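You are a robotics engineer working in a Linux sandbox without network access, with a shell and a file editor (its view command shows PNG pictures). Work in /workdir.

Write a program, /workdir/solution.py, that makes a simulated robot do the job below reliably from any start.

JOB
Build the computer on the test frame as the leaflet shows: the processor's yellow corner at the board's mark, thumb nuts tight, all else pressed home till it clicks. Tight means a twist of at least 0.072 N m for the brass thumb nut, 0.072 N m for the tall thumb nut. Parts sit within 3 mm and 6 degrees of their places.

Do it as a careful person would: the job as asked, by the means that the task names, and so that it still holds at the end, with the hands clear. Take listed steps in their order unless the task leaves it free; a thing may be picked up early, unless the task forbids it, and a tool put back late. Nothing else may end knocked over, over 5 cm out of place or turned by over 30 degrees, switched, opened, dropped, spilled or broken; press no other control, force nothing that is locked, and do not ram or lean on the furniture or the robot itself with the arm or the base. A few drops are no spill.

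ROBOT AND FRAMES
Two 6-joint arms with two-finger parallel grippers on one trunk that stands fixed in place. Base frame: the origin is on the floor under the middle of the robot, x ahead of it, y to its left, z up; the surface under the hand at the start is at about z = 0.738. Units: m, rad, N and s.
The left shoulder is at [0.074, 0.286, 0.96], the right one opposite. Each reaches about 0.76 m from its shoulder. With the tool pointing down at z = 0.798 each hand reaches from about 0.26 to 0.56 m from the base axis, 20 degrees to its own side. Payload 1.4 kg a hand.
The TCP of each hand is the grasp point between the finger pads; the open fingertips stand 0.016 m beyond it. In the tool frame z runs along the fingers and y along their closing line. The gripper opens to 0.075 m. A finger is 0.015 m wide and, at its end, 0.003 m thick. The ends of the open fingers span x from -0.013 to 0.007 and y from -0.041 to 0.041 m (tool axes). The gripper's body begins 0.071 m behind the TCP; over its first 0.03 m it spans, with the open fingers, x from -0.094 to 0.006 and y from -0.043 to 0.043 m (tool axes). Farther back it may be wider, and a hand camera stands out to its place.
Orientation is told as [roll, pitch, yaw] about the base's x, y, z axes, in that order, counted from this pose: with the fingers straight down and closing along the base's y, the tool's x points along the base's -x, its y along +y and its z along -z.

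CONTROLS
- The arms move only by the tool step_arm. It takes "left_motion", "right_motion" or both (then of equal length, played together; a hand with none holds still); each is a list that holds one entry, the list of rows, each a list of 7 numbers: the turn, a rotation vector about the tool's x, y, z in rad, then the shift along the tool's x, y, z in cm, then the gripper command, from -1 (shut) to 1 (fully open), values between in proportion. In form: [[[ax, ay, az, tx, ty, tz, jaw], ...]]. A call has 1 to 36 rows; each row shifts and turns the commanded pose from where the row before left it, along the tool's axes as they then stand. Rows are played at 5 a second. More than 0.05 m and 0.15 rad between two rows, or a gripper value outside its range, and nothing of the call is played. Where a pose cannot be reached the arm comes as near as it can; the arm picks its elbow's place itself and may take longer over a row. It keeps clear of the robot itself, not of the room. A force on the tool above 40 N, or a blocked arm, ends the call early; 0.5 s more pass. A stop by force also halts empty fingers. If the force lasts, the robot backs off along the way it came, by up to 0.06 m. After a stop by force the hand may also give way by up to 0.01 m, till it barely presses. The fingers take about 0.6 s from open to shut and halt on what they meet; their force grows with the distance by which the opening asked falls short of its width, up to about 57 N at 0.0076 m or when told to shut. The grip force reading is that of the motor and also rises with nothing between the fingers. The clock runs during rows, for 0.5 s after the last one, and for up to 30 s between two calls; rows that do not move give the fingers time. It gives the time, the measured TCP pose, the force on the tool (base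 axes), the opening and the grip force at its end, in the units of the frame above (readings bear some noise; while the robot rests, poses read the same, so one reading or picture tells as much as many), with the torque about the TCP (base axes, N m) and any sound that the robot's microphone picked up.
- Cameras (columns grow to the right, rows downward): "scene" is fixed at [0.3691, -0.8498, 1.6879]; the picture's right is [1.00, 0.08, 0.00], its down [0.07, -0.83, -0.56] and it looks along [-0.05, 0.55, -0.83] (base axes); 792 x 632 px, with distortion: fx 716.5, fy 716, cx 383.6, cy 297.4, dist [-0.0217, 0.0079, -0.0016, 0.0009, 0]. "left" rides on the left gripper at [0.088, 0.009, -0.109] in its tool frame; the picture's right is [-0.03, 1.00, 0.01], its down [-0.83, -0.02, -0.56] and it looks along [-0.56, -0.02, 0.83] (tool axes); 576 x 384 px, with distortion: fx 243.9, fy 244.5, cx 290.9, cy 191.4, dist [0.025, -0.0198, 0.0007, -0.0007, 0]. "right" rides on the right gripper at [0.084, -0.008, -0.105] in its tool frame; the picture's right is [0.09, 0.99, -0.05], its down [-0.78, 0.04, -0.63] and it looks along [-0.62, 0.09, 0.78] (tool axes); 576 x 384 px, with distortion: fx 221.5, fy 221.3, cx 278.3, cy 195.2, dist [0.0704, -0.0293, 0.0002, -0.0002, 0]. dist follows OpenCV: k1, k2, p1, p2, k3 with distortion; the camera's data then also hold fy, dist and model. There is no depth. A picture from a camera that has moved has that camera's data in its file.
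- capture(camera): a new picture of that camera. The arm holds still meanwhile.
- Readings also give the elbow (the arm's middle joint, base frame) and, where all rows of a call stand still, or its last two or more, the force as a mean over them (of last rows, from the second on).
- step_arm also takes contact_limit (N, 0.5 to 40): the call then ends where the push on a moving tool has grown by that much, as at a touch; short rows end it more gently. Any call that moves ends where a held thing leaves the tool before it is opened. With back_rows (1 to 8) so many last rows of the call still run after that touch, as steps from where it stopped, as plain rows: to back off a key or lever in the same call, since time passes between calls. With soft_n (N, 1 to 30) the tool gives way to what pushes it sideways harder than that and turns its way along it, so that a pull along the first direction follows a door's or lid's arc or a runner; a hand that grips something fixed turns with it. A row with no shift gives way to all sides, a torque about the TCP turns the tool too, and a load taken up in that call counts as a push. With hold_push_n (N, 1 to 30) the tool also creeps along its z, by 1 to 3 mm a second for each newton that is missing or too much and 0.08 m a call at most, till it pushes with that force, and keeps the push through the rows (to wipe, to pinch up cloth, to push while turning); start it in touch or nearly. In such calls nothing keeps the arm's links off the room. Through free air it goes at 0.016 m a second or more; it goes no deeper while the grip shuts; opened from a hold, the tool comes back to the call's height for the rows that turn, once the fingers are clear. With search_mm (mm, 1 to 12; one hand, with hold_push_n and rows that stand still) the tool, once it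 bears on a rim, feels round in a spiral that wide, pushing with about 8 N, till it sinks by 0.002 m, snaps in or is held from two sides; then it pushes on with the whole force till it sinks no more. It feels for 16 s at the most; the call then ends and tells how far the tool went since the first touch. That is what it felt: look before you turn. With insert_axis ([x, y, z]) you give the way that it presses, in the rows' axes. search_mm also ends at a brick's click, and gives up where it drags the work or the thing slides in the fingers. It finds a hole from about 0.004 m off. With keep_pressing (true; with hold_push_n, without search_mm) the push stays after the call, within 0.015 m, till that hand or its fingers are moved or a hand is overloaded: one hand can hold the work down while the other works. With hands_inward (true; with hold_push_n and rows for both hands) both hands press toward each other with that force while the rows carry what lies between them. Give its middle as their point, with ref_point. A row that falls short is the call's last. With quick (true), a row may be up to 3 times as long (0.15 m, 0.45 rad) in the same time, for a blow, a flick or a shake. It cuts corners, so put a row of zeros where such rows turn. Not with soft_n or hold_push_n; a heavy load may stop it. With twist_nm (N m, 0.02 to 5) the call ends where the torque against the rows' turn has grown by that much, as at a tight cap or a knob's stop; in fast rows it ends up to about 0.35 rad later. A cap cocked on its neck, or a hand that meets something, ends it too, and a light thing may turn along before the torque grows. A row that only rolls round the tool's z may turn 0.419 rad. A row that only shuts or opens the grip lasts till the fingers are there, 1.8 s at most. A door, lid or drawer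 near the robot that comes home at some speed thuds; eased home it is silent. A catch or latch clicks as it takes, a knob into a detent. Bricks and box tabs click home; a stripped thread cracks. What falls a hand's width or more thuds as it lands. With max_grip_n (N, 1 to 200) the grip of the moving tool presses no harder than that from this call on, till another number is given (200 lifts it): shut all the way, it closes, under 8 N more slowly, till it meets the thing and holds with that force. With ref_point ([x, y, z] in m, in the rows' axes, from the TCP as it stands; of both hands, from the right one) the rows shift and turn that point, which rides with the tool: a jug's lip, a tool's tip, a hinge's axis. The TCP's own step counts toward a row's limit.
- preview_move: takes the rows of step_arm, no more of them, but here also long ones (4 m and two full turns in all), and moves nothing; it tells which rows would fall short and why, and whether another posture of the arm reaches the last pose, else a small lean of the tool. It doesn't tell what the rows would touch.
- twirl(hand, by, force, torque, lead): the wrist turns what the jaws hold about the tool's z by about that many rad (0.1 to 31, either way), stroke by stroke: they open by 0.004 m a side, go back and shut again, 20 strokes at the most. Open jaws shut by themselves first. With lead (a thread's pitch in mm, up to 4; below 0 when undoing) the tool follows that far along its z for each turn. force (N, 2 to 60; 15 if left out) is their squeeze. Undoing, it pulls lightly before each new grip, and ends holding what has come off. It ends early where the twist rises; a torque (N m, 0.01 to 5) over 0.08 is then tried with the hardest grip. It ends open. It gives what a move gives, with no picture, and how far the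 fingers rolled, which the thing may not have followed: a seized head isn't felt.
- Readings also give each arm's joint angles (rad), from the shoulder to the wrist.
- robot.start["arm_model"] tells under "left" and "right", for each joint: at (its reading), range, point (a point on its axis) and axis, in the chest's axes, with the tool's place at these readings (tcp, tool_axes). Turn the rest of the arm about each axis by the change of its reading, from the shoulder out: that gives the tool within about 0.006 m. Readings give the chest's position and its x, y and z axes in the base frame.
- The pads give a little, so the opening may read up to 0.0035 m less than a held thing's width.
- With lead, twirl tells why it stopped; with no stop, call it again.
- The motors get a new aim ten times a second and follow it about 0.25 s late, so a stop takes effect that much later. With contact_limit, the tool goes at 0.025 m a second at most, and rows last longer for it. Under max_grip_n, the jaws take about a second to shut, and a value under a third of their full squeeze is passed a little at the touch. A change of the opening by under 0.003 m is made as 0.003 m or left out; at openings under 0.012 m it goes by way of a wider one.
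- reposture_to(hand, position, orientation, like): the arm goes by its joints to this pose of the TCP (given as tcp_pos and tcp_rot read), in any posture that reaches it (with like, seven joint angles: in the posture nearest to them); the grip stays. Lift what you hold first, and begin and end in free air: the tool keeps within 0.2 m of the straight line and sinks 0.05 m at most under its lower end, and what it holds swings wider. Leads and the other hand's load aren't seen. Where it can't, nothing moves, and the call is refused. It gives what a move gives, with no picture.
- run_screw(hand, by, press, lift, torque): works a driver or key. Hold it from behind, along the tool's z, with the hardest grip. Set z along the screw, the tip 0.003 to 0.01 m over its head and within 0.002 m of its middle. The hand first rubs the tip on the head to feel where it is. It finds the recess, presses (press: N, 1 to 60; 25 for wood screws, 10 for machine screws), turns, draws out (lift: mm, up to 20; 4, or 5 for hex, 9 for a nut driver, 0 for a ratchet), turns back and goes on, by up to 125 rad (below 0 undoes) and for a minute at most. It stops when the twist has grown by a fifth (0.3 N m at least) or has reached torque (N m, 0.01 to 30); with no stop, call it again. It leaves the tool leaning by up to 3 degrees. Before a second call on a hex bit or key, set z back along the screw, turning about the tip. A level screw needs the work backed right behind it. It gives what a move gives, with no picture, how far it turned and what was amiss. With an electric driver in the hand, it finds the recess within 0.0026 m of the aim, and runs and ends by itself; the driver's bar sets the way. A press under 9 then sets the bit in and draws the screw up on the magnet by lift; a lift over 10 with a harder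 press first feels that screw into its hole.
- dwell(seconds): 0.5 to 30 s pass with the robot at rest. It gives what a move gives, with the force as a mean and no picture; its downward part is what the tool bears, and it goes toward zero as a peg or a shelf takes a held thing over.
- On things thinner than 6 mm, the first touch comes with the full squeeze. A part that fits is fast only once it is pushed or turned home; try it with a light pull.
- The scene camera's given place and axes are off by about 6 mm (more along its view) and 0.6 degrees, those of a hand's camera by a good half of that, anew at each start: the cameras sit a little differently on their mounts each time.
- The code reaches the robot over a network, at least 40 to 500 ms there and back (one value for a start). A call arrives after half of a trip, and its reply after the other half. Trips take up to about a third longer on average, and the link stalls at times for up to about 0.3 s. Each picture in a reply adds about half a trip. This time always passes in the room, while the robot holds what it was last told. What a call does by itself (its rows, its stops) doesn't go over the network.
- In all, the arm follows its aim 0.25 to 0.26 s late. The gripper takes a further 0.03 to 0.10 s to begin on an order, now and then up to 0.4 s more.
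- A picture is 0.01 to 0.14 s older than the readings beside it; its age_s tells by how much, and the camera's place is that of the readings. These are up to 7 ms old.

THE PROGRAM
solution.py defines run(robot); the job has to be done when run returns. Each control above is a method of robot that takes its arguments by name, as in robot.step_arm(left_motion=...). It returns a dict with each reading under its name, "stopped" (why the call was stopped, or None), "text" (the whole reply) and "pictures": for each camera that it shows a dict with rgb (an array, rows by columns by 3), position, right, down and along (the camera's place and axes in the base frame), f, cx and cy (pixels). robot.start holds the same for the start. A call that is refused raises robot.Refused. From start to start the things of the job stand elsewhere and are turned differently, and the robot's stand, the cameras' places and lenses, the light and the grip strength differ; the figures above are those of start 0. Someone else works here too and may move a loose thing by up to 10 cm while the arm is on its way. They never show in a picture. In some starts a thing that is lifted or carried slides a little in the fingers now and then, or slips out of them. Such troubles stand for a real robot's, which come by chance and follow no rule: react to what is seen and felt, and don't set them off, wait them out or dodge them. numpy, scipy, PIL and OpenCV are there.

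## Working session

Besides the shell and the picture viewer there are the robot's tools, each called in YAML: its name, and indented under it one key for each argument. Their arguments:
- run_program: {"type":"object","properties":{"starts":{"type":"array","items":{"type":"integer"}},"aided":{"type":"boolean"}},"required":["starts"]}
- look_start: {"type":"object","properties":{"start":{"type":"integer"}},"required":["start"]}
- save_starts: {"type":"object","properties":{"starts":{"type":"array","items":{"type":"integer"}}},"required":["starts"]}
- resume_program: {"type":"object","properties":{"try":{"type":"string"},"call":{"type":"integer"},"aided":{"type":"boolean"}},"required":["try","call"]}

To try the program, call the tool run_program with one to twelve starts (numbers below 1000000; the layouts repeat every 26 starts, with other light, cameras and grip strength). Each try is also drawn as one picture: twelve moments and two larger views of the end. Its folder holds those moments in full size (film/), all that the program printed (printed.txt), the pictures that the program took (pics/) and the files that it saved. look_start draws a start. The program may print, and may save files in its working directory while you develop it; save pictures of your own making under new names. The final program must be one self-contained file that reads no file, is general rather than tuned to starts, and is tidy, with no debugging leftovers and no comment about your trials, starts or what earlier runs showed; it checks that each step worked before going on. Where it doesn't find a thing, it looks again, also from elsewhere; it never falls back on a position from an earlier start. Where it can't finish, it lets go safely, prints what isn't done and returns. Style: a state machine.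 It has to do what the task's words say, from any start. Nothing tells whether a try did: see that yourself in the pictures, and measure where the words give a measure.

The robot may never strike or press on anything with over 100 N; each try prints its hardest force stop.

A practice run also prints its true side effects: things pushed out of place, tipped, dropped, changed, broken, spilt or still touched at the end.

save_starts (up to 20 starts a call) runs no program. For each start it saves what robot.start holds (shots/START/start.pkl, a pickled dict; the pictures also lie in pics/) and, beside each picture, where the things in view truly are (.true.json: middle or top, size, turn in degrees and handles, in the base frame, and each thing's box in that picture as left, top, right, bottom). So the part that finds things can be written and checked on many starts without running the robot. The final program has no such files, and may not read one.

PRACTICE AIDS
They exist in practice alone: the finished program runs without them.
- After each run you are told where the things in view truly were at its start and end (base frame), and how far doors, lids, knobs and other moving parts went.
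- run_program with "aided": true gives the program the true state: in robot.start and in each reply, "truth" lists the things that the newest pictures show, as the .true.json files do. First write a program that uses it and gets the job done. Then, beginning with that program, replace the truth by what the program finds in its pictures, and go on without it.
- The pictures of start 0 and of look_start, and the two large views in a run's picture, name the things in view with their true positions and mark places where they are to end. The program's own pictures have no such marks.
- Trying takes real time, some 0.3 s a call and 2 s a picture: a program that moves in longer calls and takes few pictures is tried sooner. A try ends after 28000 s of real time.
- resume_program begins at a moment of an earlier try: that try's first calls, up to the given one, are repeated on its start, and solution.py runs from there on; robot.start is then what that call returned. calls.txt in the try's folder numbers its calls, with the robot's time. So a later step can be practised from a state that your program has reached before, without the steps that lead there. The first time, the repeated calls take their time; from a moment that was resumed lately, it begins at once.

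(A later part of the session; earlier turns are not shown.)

```bash
cd /workdir && wc -l src/* && cat src/l_handling.py
```

```text
   107 src/a_geometry.py
   138 src/b_solids.py
   242 src/c_parts.py
   358 src/d_vision.py
     9 src/doc.txt
    63 src/e_kinematics.py
   118 src/f_estimate.py
   247 src/g_arm.py
   211 src/h_world.py
   179 src/i_motion.py
   330 src/j_transfer.py
   301 src/k_finding.py
   646 src/l_handling.py
   372 src/m_machine.py
  3321 total


# ---------------------------------------------------------------------------------------------
# Taking, passing on and setting down
# ---------------------------------------------------------------------------------------------

FINGERTIP = np.array([(-6.5, 0, END), (6.5, 0, END)]) * MM


class Moved(Setback):
    """A part lies otherwise than the plan assumed."""


def inspect(world, arm, *things):
    """Refine the poses of things from one new picture. Tells whether the last of them was seen."""
    view = world.look(arm)
    return [world.track(view, thing) for thing in things][-1]


def landmarks(world, point, but):
    """The larger things that lie near a point."""
    near = [thing for thing in world.known([but]) if thing.parent is world.table and thing.kind is not CARRIER
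            and thing.shape.radius > 0.025 and norm(thing.middle - point) < 0.16 + thing.shape.radius]
    return sorted(near, key=lambda thing: norm(thing.middle - point) - thing.shape.radius)[:3]


def observe(world, point, distance, earlier=(), steepness=0.85, thing=None):
    """Bring the camera of an empty hand to bear on a point, from another direction than the earlier ones."""
    def preference(directions):
        return 4 * abs(directions[:, 2] + steepness) + sum(2 * np.exp(-norm(directions - old) ** 2 / 0.15) for old in earlier)

    options = [(*vantage(world, arm, point, distance, preference, thing), arm) for arm in world.arms if not world.held_by(arm)]
    _, T, arm = min(options, key=lambda option: option[0])
    if T is None:
        raise Setback("no place to look from")
    with arm.venturing(T):
        go(world, arm, T)
    return arm


def witnesses(world, thing):
    """Bring the other hand's camera to bear on a held part, across the view of the hand that holds it, if it can be done."""
    def preference(directions):
        return 3 * abs(directions[:, 2] + 0.5) + 4 * (directions @ own_view) ** 2

    point, other = thing.T[:3, 3], world.other(thing.parent)
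    own_view = unit(point - thing.parent.camera().T[:3, 3])
    cost, T = vantage(world, other, point, 0.14 + 0.6 * thing.shape.radius, preference, thing)
    trace('witness', cost)  #DBG
    if cost > 7:
        return []
    try:
        travel(world, other, T)
    except Setback:
        withdraw(world, other)
        return []
    return [other]


def reassess(world, thing):
    """Find out anew, with both cameras, how a part sits in the fingers. Tells whether that worked."""
    helpers = witnesses(world, thing)
    thing.doubt(1 + 2 * len(helpers))
    seen = [inspect(world, eye, thing) for eye in [*helpers, thing.parent]]
    return seen[0] is not False and any(seen)


def look_round(world, point, distance, count, earlier=()):
    """Pictures of a place from several new directions."""
    views = []
    for _ in range(count):
        directions = [unit(point - view.arm.camera().T[:3, 3]) for view in [*earlier, *views]]
        views.append(world.look(observe(world, point, distance, directions)))
        for thing in landmarks(world, point, None):
            world.track(views[-1], thing)
    return views


def glances(world, thing, distance, count, steepness=0.65):
    """Look at a thing from one direction after another. Yields whether it was seen."""
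    directions = []
    for _ in range(count):
        arm = observe(world, thing.middle, distance, directions, steepness, thing)
        directions.append(unit(thing.middle - arm.camera().T[:3, 3]))
        yield inspect(world, arm, *thing.chain())


def shows(world, thing, distance):
    """Whether a thing is seen where it is believed to be."""
    return any(glances(world, thing, distance, 3, 0.85))


def make_sure_of(world, thing):
    """Look at a thing until it is clear which way round it lies."""
    looks = glances(world, thing, 0.12 + thing.shape.radius, 3)
    seen = [next(looks) for _ in range(3) if thing.certainty < 100]
    if False in seen and True not in seen:
        raise Setback(f"the {thing.kind.name} is not where it was thought to be")


def level_roll(thing):
    """Give a round part that lies on its side axes of which one is level."""
    x, y, z = thing.T[2, :3]
    if len(thing.kind.turns) > 4 and abs(z) < 0.7 and not isinstance(thing.parent, Arm):
        thing.relabel(turn(2, np.arctan2(y, x)))


def holding(arm, thing):
    """Whether the jaws stand as they should on a part. If they miss a thin edge, they hold the narrower cover well enough."""
    slack = 9 if thing.kind in (PROCESSOR, MEMORY) and thing.grasp.width > 0.03 else 4.5
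    return -slack * MM < arm.opening - thing.grasp.width * thing.world.size < 2.5 * MM


def close_on(world, arm, thing, grasp):
    """Shut the jaws, which square and centre the part between them."""
    arm.relax()
    arm.grip(0, thing.kind.squeeze)
    thing.grasp = grasp
    if not holding(arm, thing):
        arm.grip(0, thing.kind.squeeze)
    if not holding(arm, thing):
        raise Setback(f"the jaws stopped at {arm.opening / MM:.1f} mm on the {thing.kind.name}")
    closing = arm.T[:3, 1]
    along = unit(np.cross(closing, UP if thing.parent is not world.other(arm) else arm.T[:3, 2]))
    jaws = pose(np.c_[along, closing, np.cross(along, closing)], apply(arm.T, grasp.bite[None])[0])
    thing.attach(arm, covariance=thing.play(jaws, (1.5, 0.7 + thing.wobble / 2, 3), (0.5, 2, 0.3)))
    thing.wobble = thing.kind.wobble
    arm.weight, arm.load_middle = thing.kind.weight, apply(thing.pose.T, thing.shape.middle[None])[0]
    square, thing.looks = thing.pose.placed() @ grasp.tool(world.size) @ shift(grasp.bite), 0
    world.belief.update(square.J[::2], -to_twist(square.T)[::2], np.diag(np.array([0.015, 0.015, 0.4 * MM]) ** -2))


def advance(world, arm, thing, aim, retreat):
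    """Bring the open jaws round a part, looking on the way. retreat(T, distance) gives the line of approach."""
    for distance in (0.02, 0):
        hand = aim()
        if arm.room(hand) < 0.012:
            raise Moved(f"the {thing.kind.name} is out of this grasp's reach")
        arm.line(retreat(hand, distance), 0.008)
        arm.settle(retreat(hand, distance), 1.2, 2.5, 3)
        inspect(world, arm, *thing.chain())
        if astray(hand, aim()) > 0.5:
            arm.line(retreat(hand, STAND_OFF), 0.008)
            raise Moved(f"the {thing.kind.name} lies otherwise than was thought")
    arm.settle(arm.unswung(aim(), aim()[:3, 3]), 1, 0.7, 4)


def check_hold(world, thing, *helpers):
    seen = [inspect(world, eye, thing) for eye in (thing.parent, *helpers)]
    if not holding(thing.parent, thing) or False in seen and True not in seen:
        raise Setback(f"the {thing.kind.name} does not sit in the fingers as it should")


def seize(world, thing, leg):
    """Take hold of a part where it lies. For a thin one the fingertips go right down to the table."""
    def aim():
        return raised(thing.T, -plunge) @ leg.turned @ leg.grasp.tool(world.size) @ leg.misfit

    def roomy(opening):
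        return beside.gap(np.array([planned, backed_off(planned, 0.02)]), hand_balls(arm, opening)).min() > 0.003

    plunge = min(0.7 + 0.5 * sum(thing.failures.values()), 1.5) * MM * (thing.kind is PROCESSOR)
    arm, planned, least = leg.arm, aim(), gape(world, leg.grasp, norm(to_twist(leg.misfit)[:3]))
    beside = Clutter(-np.inf, Clutter.around(world).groups, world.chart)
    arm.jaws = next(filter(roomy, np.minimum(least + np.array([0.008, 0.004]), FULL_OPENING)), least)
    go(world, arm, backed_off(planned, 0.045))
    if inspect(world, arm, *landmarks(world, thing.middle, thing), thing) is False:
        raise Setback(f"the {thing.kind.name} is not where it was")
    level_roll(thing)
    change = to_twist(inverse(planned) @ aim())
    if norm(change[:3]) > 0.12 or norm(change[3:]) > 0.008:
        raise Moved(f"the {thing.kind.name} lies otherwise than was thought")
    advance(world, arm, thing, aim, backed_off)
    if apply(aim(), FINGERTIP)[:, 2].min() < world.level + 0.5 * MM:
        bear_down(arm, aim(), aim()[:3, 3], 2)
    tool = leg.grasp.tool(world.size)
    thing.relabel(leg.turned @ tool @ leg.misfit @ inverse(tool))
    close_on(world, arm, thing, leg.grasp)
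    inspect(world, arm, thing)


def work_loose(world, thing, holder):
    """Rock a held part out of its slot, and see that its holder does not come up with it."""
    def slot_height():
        view, eye = world.look(arm), arm.camera().T
        fit = max((search(view, holder.shape, inverse(eye) @ T, holder.freedom() + spread(0.7, 1.5), world.bodies(view, [holder]))
                   for T in (holder.T, thing.T @ inverse(slot))), key=lambda fit: fit.quality)
        trace('loose', fit.quality * 100, (eye @ fit.pose @ slot - start)[2, 3] * 1e3, (thing.T - start)[2, 3] * 1e3)  #DBG
        return (eye @ fit.pose @ slot if fit.quality > 0.4 else start)[2, 3]

    arm, start, steps = thing.parent, thing.T, np.arange(1, 25)
    slot = inverse(holder.T) @ start
    at_rest = slot_height()
    for swing in (3, 5, 7):
        rocking = shift(np.outer(steps, 0.5 * MM * UP)) @ start @ turn(0, swing * DEG * np.sin(steps * np.pi / 3))
        arm.follow(arm.nearest(rocking @ inverse(thing.pose.T)), free=False)
        if slot_height() - at_rest < 0.003 + 0.35 * (thing.T - start)[2, 3]:
            return
        arm.line(start @ inverse(thing.pose.T), 0.002, free=False)
    let_go(world, thing, holder)
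    raise Setback(f"the {thing.kind.name} sticks in the {holder.kind.name}")


def take(world, thing, leg):
    """Pick a part up."""
    arm, holder = leg.arm, thing.parent
    seize(world, thing, leg)
    if holder in world.of_kind(TRAY):
        work_loose(world, thing, holder)
    arm.line(lifted(arm, arm.T, arm.T[2, 3] + 0.03), 0.006)
    check_hold(world, thing)
    trace('held', (apply(inverse(thing.pose.T), leg.grasp.bite[None])[0] - leg.grasp.point * world.size) @ thing.T[:3, :3].T * 1e3, 'c%.0f' % thing.certainty)  #DBG


def let_go(world, thing, support):
    """Open the jaws and draw the hand back."""
    arm = thing.parent
    arm.relax()
    thing.attach(support, covariance=thing.play(shift(thing.middle), *((1.5, 1) if support is world.table else (2.5, (1, 1, 3)))))
    if support is world.table and angle_from_up(thing.T[:3, 2]) < 0.2:
        lying = thing.pose.placed()
        world.belief.update(lying.J[:2], np.array([-lying.T[2, 1], lying.T[2, 0]]), np.eye(2) / (thing.kind.wobble * DEG) ** 2)
    arm.grip(gape(world, thing.grasp))
    arm.follow([*straight(arm.T, backed_off(arm.T, 0.012), 0.005), backed_off(arm.T, 0.024), backed_off(arm.T)])


def slide(world, thing, leg):
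    """Slide a thing along the table, with all that it carries."""
    arm = leg.arm
    seize(world, thing, leg)
    arm.weight, thing.home = 0.0, thing.T if thing.home is None else thing.home
    try:
        for pull in (2, 3.5, 5):
            arm.haul(leg.station @ inverse(thing.pose.T), unit((leg.station - thing.T)[:3, 3]) * pull * thing.kind.weight - UP)
            if norm((leg.station - thing.T)[:2, 3]) < 0.005:
                break
    except Setback:
        thing.attach(world.table)
        raise
    let_go(world, thing, world.table)
    thing.doubt(1)
    if not inspect(world, arm, thing):
        raise Setback(f"the {thing.kind.name} did not slide as it should")


def drag(world, thing, leg):
    """Draw a part along the table with the shut fingertips."""
    arm, middle, move = leg.arm, thing.middle, (leg.station - thing.T)[:3, 3]
    arm.jaws = 0.001
    go(world, arm, raised(leg.touch, 0.025))
    if inspect(world, arm, *landmarks(world, middle, thing), thing) is False:
        raise Setback(f"the {thing.kind.name} is not where it was")
    hand = arm.nearest(shift(thing.middle - middle) @ leg.touch)
    arm.line(raised(hand, 0.007), 0.006)
    arm.settle(raised(hand, 0.007), 2, 3, 3)
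    arm.line(hand, 0.002, free=False)
    bear_down(arm, hand, apply(hand, END * MM * UP[None])[0], 4)
    trace('down', (arm.T - hand)[:3, 3] * 1e3, arm.reply[arm.hand + "_force"])  #DBG
    arm.haul(shift(move) @ raised(hand, (arm.T - hand)[2, 3]), (2 + thing.kind.weight) * (unit(move) - 2 * UP))
    trace('drawn', (arm.T - hand)[:3, 3] * 1e3, arm.reply[arm.hand + "_force"])  #DBG
    arm.relax()
    thing.lose()
    thing.hint = shift(0.7 * move) @ thing.hint
    arm.line(raised(arm.T, 0.03), 0.008)


def withdraw(world, arm):
    """After a mishap: note if a part has been dropped, and back off from all that is close."""
    thing = world.held_by(arm)
    arm.grip(arm.jaws, arm.squeeze)
    if thing and arm.opening < 0.5 * MM:
        thing.lose()
    if not world.held_by(arm) and not arm.jaws and arm.opening > 0.5 * MM:
        arm.grip(arm.opening + 0.01)
    clutter, balls = Clutter.around(world, arm), load_balls(world, arm)
    if clutter.gap(arm.T, balls) < 0.02:
        ways = [] if world.held_by(arm) else [arm.T, backed_off(arm.T), arm.T @ shift((0, 0, -0.05))]
        ways += list(shift(0.04 * yaws(8)[:, :3, 0]) @ arm.T) if arm.T[2, 3] > world.level + 0.11 else []
        ways = np.array([*ways, lifted(arm, arm.T, arm.T[2, 3] + 0.035)])
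        barred = (arm.room(ways) < 0) + sum(norm(arm.angles(ways) - q) < 0.03 for q in arm.balked)
        if not barred.all():
            way = ways[np.argmax(clutter.gap(ways, balls, 0.05) - barred)]
            with arm.venturing(way):
                arm.line(way, 0.008, free=False)
    if arm.stopped:
        arm.resync()


def withdraw_both(world):
    """An empty hand backs off first. One that cannot may be hemmed in by the other."""
    for arm in sorted(world.arms, key=lambda arm: bool(world.held_by(arm))):
        try:
            withdraw(world, arm)
        except (Setback, arm.robot.Refused):
            withdraw(world, world.other(arm))
            park(world, world.other(arm))
            withdraw(world, arm)


def discard(world, thing):
    """Lay a part on a free bit of table, as flat as may be, however it sits in the fingers."""
    arm, spots = thing.parent, free_spots(world, thing)
    hands = np.array([*turn(1, np.pi - np.array([0, 0.35, 0.7])), *thing.kind.rests @ inverse(thing.pose.T)])
    hands = (yaws(12)[:, None] @ hands).reshape(-1, 4, 4)
    balls, middles = load_balls(world, arm), apply(hands @ thing.pose.T, thing.shape.middle[None])[:, 0]
    heights = middles[:, 2] - (apply(hands, balls[:, :3])[..., 2] - balls[:, 3]).min(1)
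    hands = (shift(spots)[:, None] @ shift(np.outer(heights - 0.008, UP) - middles) @ hands).reshape(-1, 4, 4)
    costs = 300 * np.tile(heights, len(spots)) + norm(arm.angles(hands) - arm.q)
    usable = np.flatnonzero(np.minimum(arm.room(hands), arm.room(raised(hands, 0.04))) > 0.05)
< truncated lines 326-339 >
...ent, T @ inverse(thing.pose.T)
    if arm.room(hand) < 0.008:
        raise Moved(f"the {thing.kind.name} cannot be brought there as it sits in the fingers")
    go(world, arm, hand)


def set_down(world, thing, station):
    arm = thing.parent
    carry(world, thing, raised(station, 0.022))
    inspect(world, arm, *landmarks(world, thing.middle, thing), thing)
    hand = station @ inverse(thing.pose.T)
    arm.line(raised(hand, 0.005), 0.008)
    arm.settle(raised(hand, 0.005), 1.5, 3, 2)
    arm.line(raised(hand, -0.001), 0.002, free=False)
    push(thing, station, 2.5)
    let_go(world, thing, world.table)
    if not inspect(world, arm, thing):
        raise Setback(f"the {thing.kind.name} did not stay where it was set down")


def hand_over(world, thing, leg):
    """Pass a part to the other hand."""
    def aim():
        return thing.T @ leg.taker.tool(world.size)

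    def retreat(T, distance):
        return T @ shift((0, 0, -distance))

    giver, taker = leg.arm, world.other(leg.arm)
    carry(world, thing, leg.meeting)
    sure = inspect(world, giver, thing) and thing.kind is not MEMORY and not thing.failures
    if not holding(giver, thing) or not (sure or reassess(world, thing)):
        raise Setback(f"the {thing.kind.name} does not sit in the fingers as it should")
    taker.jaws = gape(world, leg.taker) + 0.004
    travel(world, taker, retreat(aim(), ARMS_LENGTH))
    if not inspect(world, taker, thing):
        raise Setback(f"the {taker.hand} hand does not see the {thing.kind.name}")
    taker.line(retreat(aim(), 0.04))
    inspect(world, taker, thing)
    advance(world, taker, thing, aim, retreat)
    close_on(world, taker, thing, leg.taker)
    giver.grip(gape(world, leg.grasp) + 0.004)
    giver.follow([*straight(giver.T, retreat(giver.T, 0.02), 0.007), retreat(giver.T, 0.04), retreat(giver.T, ARMS_LENGTH)])
    check_hold(world, thing, giver)


# ---------------------------------------------------------------------------------------------
# Fitting, pressing and tightening
# ---------------------------------------------------------------------------------------------

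PECKS = np.array([turn(2, 2.4 * k)[:3, 0] * 0.45 * MM * max(k - 5, 0) ** 0.5 * bool(k % 5) for k in range(28)])
TIGHT, LEAST_TURNS, MOST_TURNS = 0.11, 7, 11


class Seat:
    """Where a part belongs, on another thing."""

    def __init__(self, world, kind, base, place):
        self.world, self.kind, self.base, self.place = world, kind, world.of_kind(base)[0], place
        self.part, self.way, self.done, self.setbacks = None, UPRIGHT, False, 0
        self.presses, self.wound, self.tight = 0, 0.0, False

    def placed(self):
        return self.base.placed() @ self.world.sized(self.place) @ self.way

    @property
    def T(self):
        return self.placed().T

    def marks(self):
        """The things by which the seat is located. The first carries the others."""
        return list(dict.fromkeys(self.base.chain() + self.world.of_kind(FRAME)))


def bear_down(arm, hand, point, force):
    """With the hand straight above or below a pose, push down at a point until it sinks no more."""
    for _ in range(5):
        height = arm.T[2, 3]
        arm.exert(raised(hand, height - hand[2, 3]), -force * UP, point)
        if arm.T[2, 3] > height - 0.4 * MM:
            return


def push(thing, T, force):
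    bear_down(thing.parent, T @ inverse(thing.pose.T), T[:3, 3], force)


def peck(arm, hand, point):
    """Lift the hand a little, bring it down at a pose, and push lightly."""
    if arm.T[2, 3] < hand[2, 3] - 0.002:
        arm.line(raised(arm.T, hand[2, 3] + 0.003 - arm.T[2, 3]), 0.003, free=False)
    hand = arm.unswung(hand, point)
    way = [*arm.nodded(arm.T, [max(hand[2, 3] + 0.004 - arm.T[2, 3], 0)]), *arm.nodded(hand, np.array([5, 5, 3, 1, -0.5, -2]) * MM)]
    arm.exert(way[-1], -1.5 * UP, point, way)
    bear_down(arm, hand, point, 4)


def overhang(thing):
    """How far the fingertips reach below a held part."""
    return -apply(inverse(thing.pose.T), FINGERTIP)[:, 2].min()


def insert(world, thing, seat):
    """Guide a held part into its seat, feeling round for it if it lands on the rim, and press it home.

    A long part that its hand's camera sees end on is first held up for the other hand to look at, and feels round
    with its far end, which the fingers hide."""
    def aim(height, offset=0.0, swing=0.0):
        return shift(offset + height * UP) @ seat.T @ turn(2, swing) @ inverse(thing.pose.T)

    def sight():
        for eye in [*helpers, arm]:
            if eye is not arm:
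                eye.unforeseen.loosen(np.eye(6) * 0.006 ** 2)
            view = world.look(eye)
            *shown, seen = [world.track(view, one) for one in [*seat.marks(), thing]]
            logged(world, eye, [*seat.marks(), thing])  #DBG
            if eye is not arm and not seen:
                helpers.clear()
        if False in shown and True not in shown:
            raise Setback(f"the {seat.marks()[0].kind.name} does not show where it was")
        if not holding(arm, thing) or arm.room(np.array([aim(0), aim(mouth + 0.003)])).min() < 0.008:
            raise Setback(f"the {thing.kind.name} has slid too far in the fingers")
        return (thing.T - seat.T)[:3, 3]

    arm, mouth, drift = thing.parent, thing.kind.mouth * world.size, np.zeros(3)
    helpers, hover = [], mouth + 0.005 + 0.02 * thing.shape.radius
    if thing.kind is MEMORY and thing.grasp.lean > 0.3:
        go(world, arm, lifted(arm, aim(0), aim(0.07)[2, 3]))
        helpers += witnesses(world, thing)
        thing.doubt(0.2 * len(helpers))
        sight()
        helpers.clear()
    carry(world, thing, raised(seat.T, mouth + 0.016))
    sight()
    arm.line(aim(hover), 0.002)
    arm.settle(aim(hover), 3, 4, 3)
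    sight()
    away = unit((seat.T - arm.camera().T)[:3, 3] * (1, 1, 0))
    for count, spot in enumerate(PECKS + 0.8 * np.outer(PECKS @ away, away)):
        swing = np.cross(away, spot)[2] / thing.shape.radius * (thing.kind is MEMORY)
        peck(arm, aim(mouth, spot + drift, swing), seat.T[:3, 3])
        helpers += witnesses(world, thing) if count in (2, 13) and not helpers else []
        if count % 7 == 6 and helpers:
            thing.doubt(0.5)
        miss = sight()
        trace('peck', *spot[:2] * 1e3, to_twist(inverse(seat.T) @ thing.T) * 1e3)  #DBG
        if thing.kind is MEMORY and miss[2] > mouth + 1.5 * MM:
            push(thing, thing.T, 10)
            miss = sight()
        if count and miss[2] < -5 * MM and not clicked(arm):
            raise Setback(f"the {thing.kind.name} cannot be where it seems to be")
        entered = miss[2] < mouth - 1.2 * MM and norm(miss[:2]) < 2.5 * MM
        if thing.kind.clicks and (entered or count % 3 == 2 and norm(miss[:2]) < 0.8 * MM) and norm(thing.grasp.point[:2]) < 0.03:
            seat.part = thing  # if the arm is stopped now, the part is left where it is
            arm.grip(0)
            if press(arm, arm.T, seat.T[:3, 3]) or entered and not thing.kind.handed:
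                return
            seat.part = None
            miss = sight()
        if clicked(arm) or (miss[2] < max(mouth - 2.5 * MM, 1.3 * MM) and norm(miss[:2]) < 2.5 * MM):
            return
        if (miss[2] < overhang(thing) + 1 * MM or thing.kind is PROCESSOR and count > 2) and norm(miss[:2]) < 0.75 * MM:
            return
        if norm((miss - spot)[:2]) > 3.5 * MM:
            arm.line(raised(arm.T, 0.01), 0.004, free=False)
            arm.settle(aim(hover), 2, 4, 3)
        drift = np.clip(drift + 0.4 * (spot - miss) * (1, 1, 0), -2 * MM, 2 * MM)
    raise Setback(f"the {thing.kind.name} does not go into its seat")


def clicked(arm):
    return "snap" in arm.heard or "click" in arm.heard


def press(arm, hand, point):
    """With the hand about a pose, press down on a point, harder and harder. Tells whether it clicked."""
    start = arm.T[2, 3]
    for force in np.unique(np.minimum((9, 15, 20, 24, 27, 30, 33), arm.strength(hand, point))):
        if clicked(arm) or norm(arm.reply[arm.hand + "_force"]) > 35 or arm.T[2, 3] < min(start, hand[2, 3]) - 0.005:
            break
        bear_down(arm, hand, point, force)
        trace('press', force, (arm.T - hand)[:3, 3] * 1e3, arm.reply[arm.hand + "_force"])  #DBG
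    bear_down(arm, hand, point, 2)
    return clicked(arm)


def rub(arm, hand, T):
    """Work a part at T off any guide on which it has caught, with the fingertips going to and fro on it."""
    bear_down(arm, hand, T[:3, 3], 4)
    hand = raised(hand, (arm.T - hand)[2, 3])
    for axis, (place, pull) in itertools.product((0, 1, 0), ((3, 2), (-3, -2), (0, 1))):
        arm.haul(shift(place * MM * T[:3, axis]) @ hand, pull * T[:3, axis] - 4 * UP)
        trace('rub', (arm.T - hand)[:3, 3] @ T[:3, :3] * 1e3)  #DBG
    arm.relax()


def press_home(world, thing, seat):
    """Press on the middle of a part that stands in the mouth of its seat, with the fingertips or with the jaws shut on
    it. Returns the arm that did it."""
    def aim():
        return thing.T @ leg.turned @ leg.grasp.tool(world.size)

    grips = Grips(world, thing, thing.kind.presses)
    costs, ways = grips.at(thing.T)
    for a, g in np.argwhere(np.isfinite(costs) & thing.kind.clicks):
        costs[a, g] += 0.4 * max(30 - world.arms[a].strength(thing.T @ ways[a, g] @ grips.tools[g], thing.middle), 0)
    if not np.isfinite(costs.min()):
        raise Setback(f"no fingertip reaches the top of the {thing.kind.name}")
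    a, g = np.unravel_index(costs.argmin(), costs.shape)
    arm, leg = world.arms[a], Leg(world.arms[a], grips.grasps[g], ways[a, g])
    trace('presser', 'LR'[a], leg.grasp.lean / DEG, leg.grasp.width * 1e3, costs.min())  #DBG
    arm.jaws = 0.001
    thing.failures[arm.hand, leg.grasp] += 1
    if leg.grasp.width:
        seize(world, thing, leg)
        arm.grip(0)
        if not press(arm, arm.T, thing.middle):
            upright = min(seat.T @ thing.kind.turns, key=lambda T: astray(thing.T, T))
            rub(arm, arm.nearest(upright @ inverse(thing.pose.T)), upright)
            press(arm, arm.T, thing.middle)
        let_go(world, thing, seat.base)
        return arm
    go(world, arm, raised(aim(), 0.022))
    inspect(world, arm, *thing.chain())
    arm.line(raised(aim(), 0.003), 0.006)
    arm.settle(raised(aim(), 0.003), 0.7, 1.5)
    arm.line(raised(aim(), -0.002), 0.0015, free=False)
    if thing.kind is PROCESSOR:
        rub(arm, aim(), thing.T)
    else:
        press(arm, aim(), apply(aim(), leg.grasp.bite[None])[0])
    arm.line(raised(aim(), 0.022), 0.008)
    return arm


def sits(world, thing, seat, arm, height):
    """Whether a part is seen within some height over its seat: from where a hand is, or else from elsewhere."""
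    directions = []
    for attempt in range(3):
        arm = observe(world, thing.middle, 0.16, directions, 0.65, thing) if attempt else arm
        directions.append(unit(thing.middle - arm.camera().T[:3, 3]))
        seen = inspect(world, arm, *seat.marks(), thing)
        miss = min(to_twist(inverse(seat.T) @ thing.T @ thing.kind.turns), key=norm)
        trace('sits', miss * 1e3)  #DBG
        skew = norm(miss[:2 if thing.kind in NUTS else 3])
        if seen and norm(miss[3:5]) < 2.5 * MM and miss[5] < height and skew < 0.025 + max(MM, height - 2 * MM) / thing.shape.radius:
            return True
    return False


def stroke_for(world, nut, seat):
    """The arm and grasp that can turn a nut farthest at a time, and the angles that the stroke goes through."""
    grips, angles = Grips(world, nut), np.arange(360, -360, -10) * DEG
    hands = (raised(seat.T, 0.001) @ turn(2, angles[:36]))[:, None] @ grips.tools
    costs = np.tile(grips.by_clearance(hands, grips.by_reach(hands), grips.clutter), (2, 1, 1))
    best, best_merit = None, 0
    for a, g in np.argwhere(np.isfinite(costs).sum(0) > 8):
        arm, grasp = world.arms[a], grips.grasps[g]
        jumps = abs(np.diff(arm.angles(np.tile(hands[:, g], (2, 1, 1))), axis=0, prepend=0)).max(1)
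        good = (costs[:, a, g] < grasp.cost + grasp.lean ** 2 + 1.4) & (jumps < 0.35)
        for run in np.split(np.arange(72), np.flatnonzero(~good)):
            run = run[1:][:21]
            merit = (len(run) - 2) / (1 + costs[run, a, g].mean() + 3 * max(abs(grasp.lean) - 0.35, 0)) if len(run) > 4 else 0
            if merit > best_merit:
                best, best_merit = (arm, grasp, angles[run]), merit
    return best


def twist_borne(arm, leads):
    """The twist about the upright that best explains how much more the commands lead the joints."""
    J = adjoint(pose(arm.T[:3, :3], -0.01 * arm.T[:3, 2])) @ jacobian(arm.hand, arm.q)
    likely = np.diag([0.1, 0.1, 1, 5, 5, 5]) ** 2
    return -(likely @ J @ np.linalg.solve(J.T @ likely @ J + np.diag(0.5 * arm.band(arm.q) * STIFFNESS) ** 2, leads * STIFFNESS))[2]


def tighten(world, nut, seat, arm, grasp, angles):
    """Run a nut down its stud, stroke by stroke, until the pads slip on it. Tells whether it bears enough twist."""
    def hand(angle):
        return raised(seat.T, (1.5 if arm.jaws else -0.5) * MM) @ turn(2, angle) @ grasp.tool(world.size)

    def sweep(start, end):
        arm.follow(hand(np.linspace(start, end, int(abs(end - start) / 0.23) + 2)), free=False, quick=True)

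    def leads(opening):
        """Mean lead of the commands in small steps over one facet of the nut's head."""
        readings = []
        arm.grip(opening)
        for step in (9, 18, 27, 36):
            arm.follow([hand(trial - step * DEG)], free=False)
            readings.append(arm.lead())
        arm.grip(wide)
        sweep(trial - 36 * DEG, trial)
        return np.mean(readings, 0)

    first, last, trial, twist = angles[0], angles[-1], angles.mean() + 18 * DEG, 0.0
    arm.jaws = wide = gape(world, grasp)
    go(world, arm, backed_off(hand(first)))
    inspect(world, arm, *seat.marks(), nut)
    advance(world, arm, seat.base, lambda: hand(first), backed_off)
    nut.attach(seat.base, seat.placed() @ shift(UP * MM), spread(1, (0.5, 0.5, 1.5)))
    strokes = 0 if seat.wound and not seat.tight else 1
    while True:
        for _ in range(strokes):
            arm.grip(0)
            if arm.opening < 0.006:
                raise Setback(f"the jaws missed the {nut.kind.name}")
            seat.wound += (first - last) / (2 * np.pi)
            sweep(first, last)
            arm.grip(wide)
            sweep(last, first)
        if seat.wound > LEAST_TURNS or not strokes:
            sweep(first, trial)
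            idle = leads(wide)
            twist = twist_borne(arm, leads(0) - idle)
            trace('twist %.1f %.3f' % (seat.wound, twist))  #DBG
            if twist > TIGHT or seat.wound > MOST_TURNS:
                break
            sweep(trial, first)
        inspect(world, arm, *seat.marks())
        arm.settle(hand(first), 1.5, 1.5, 2)
        strokes = round(4.5 / (first - last))
    arm.line(backed_off(arm.T), 0.008)
    return twist > TIGHT
```

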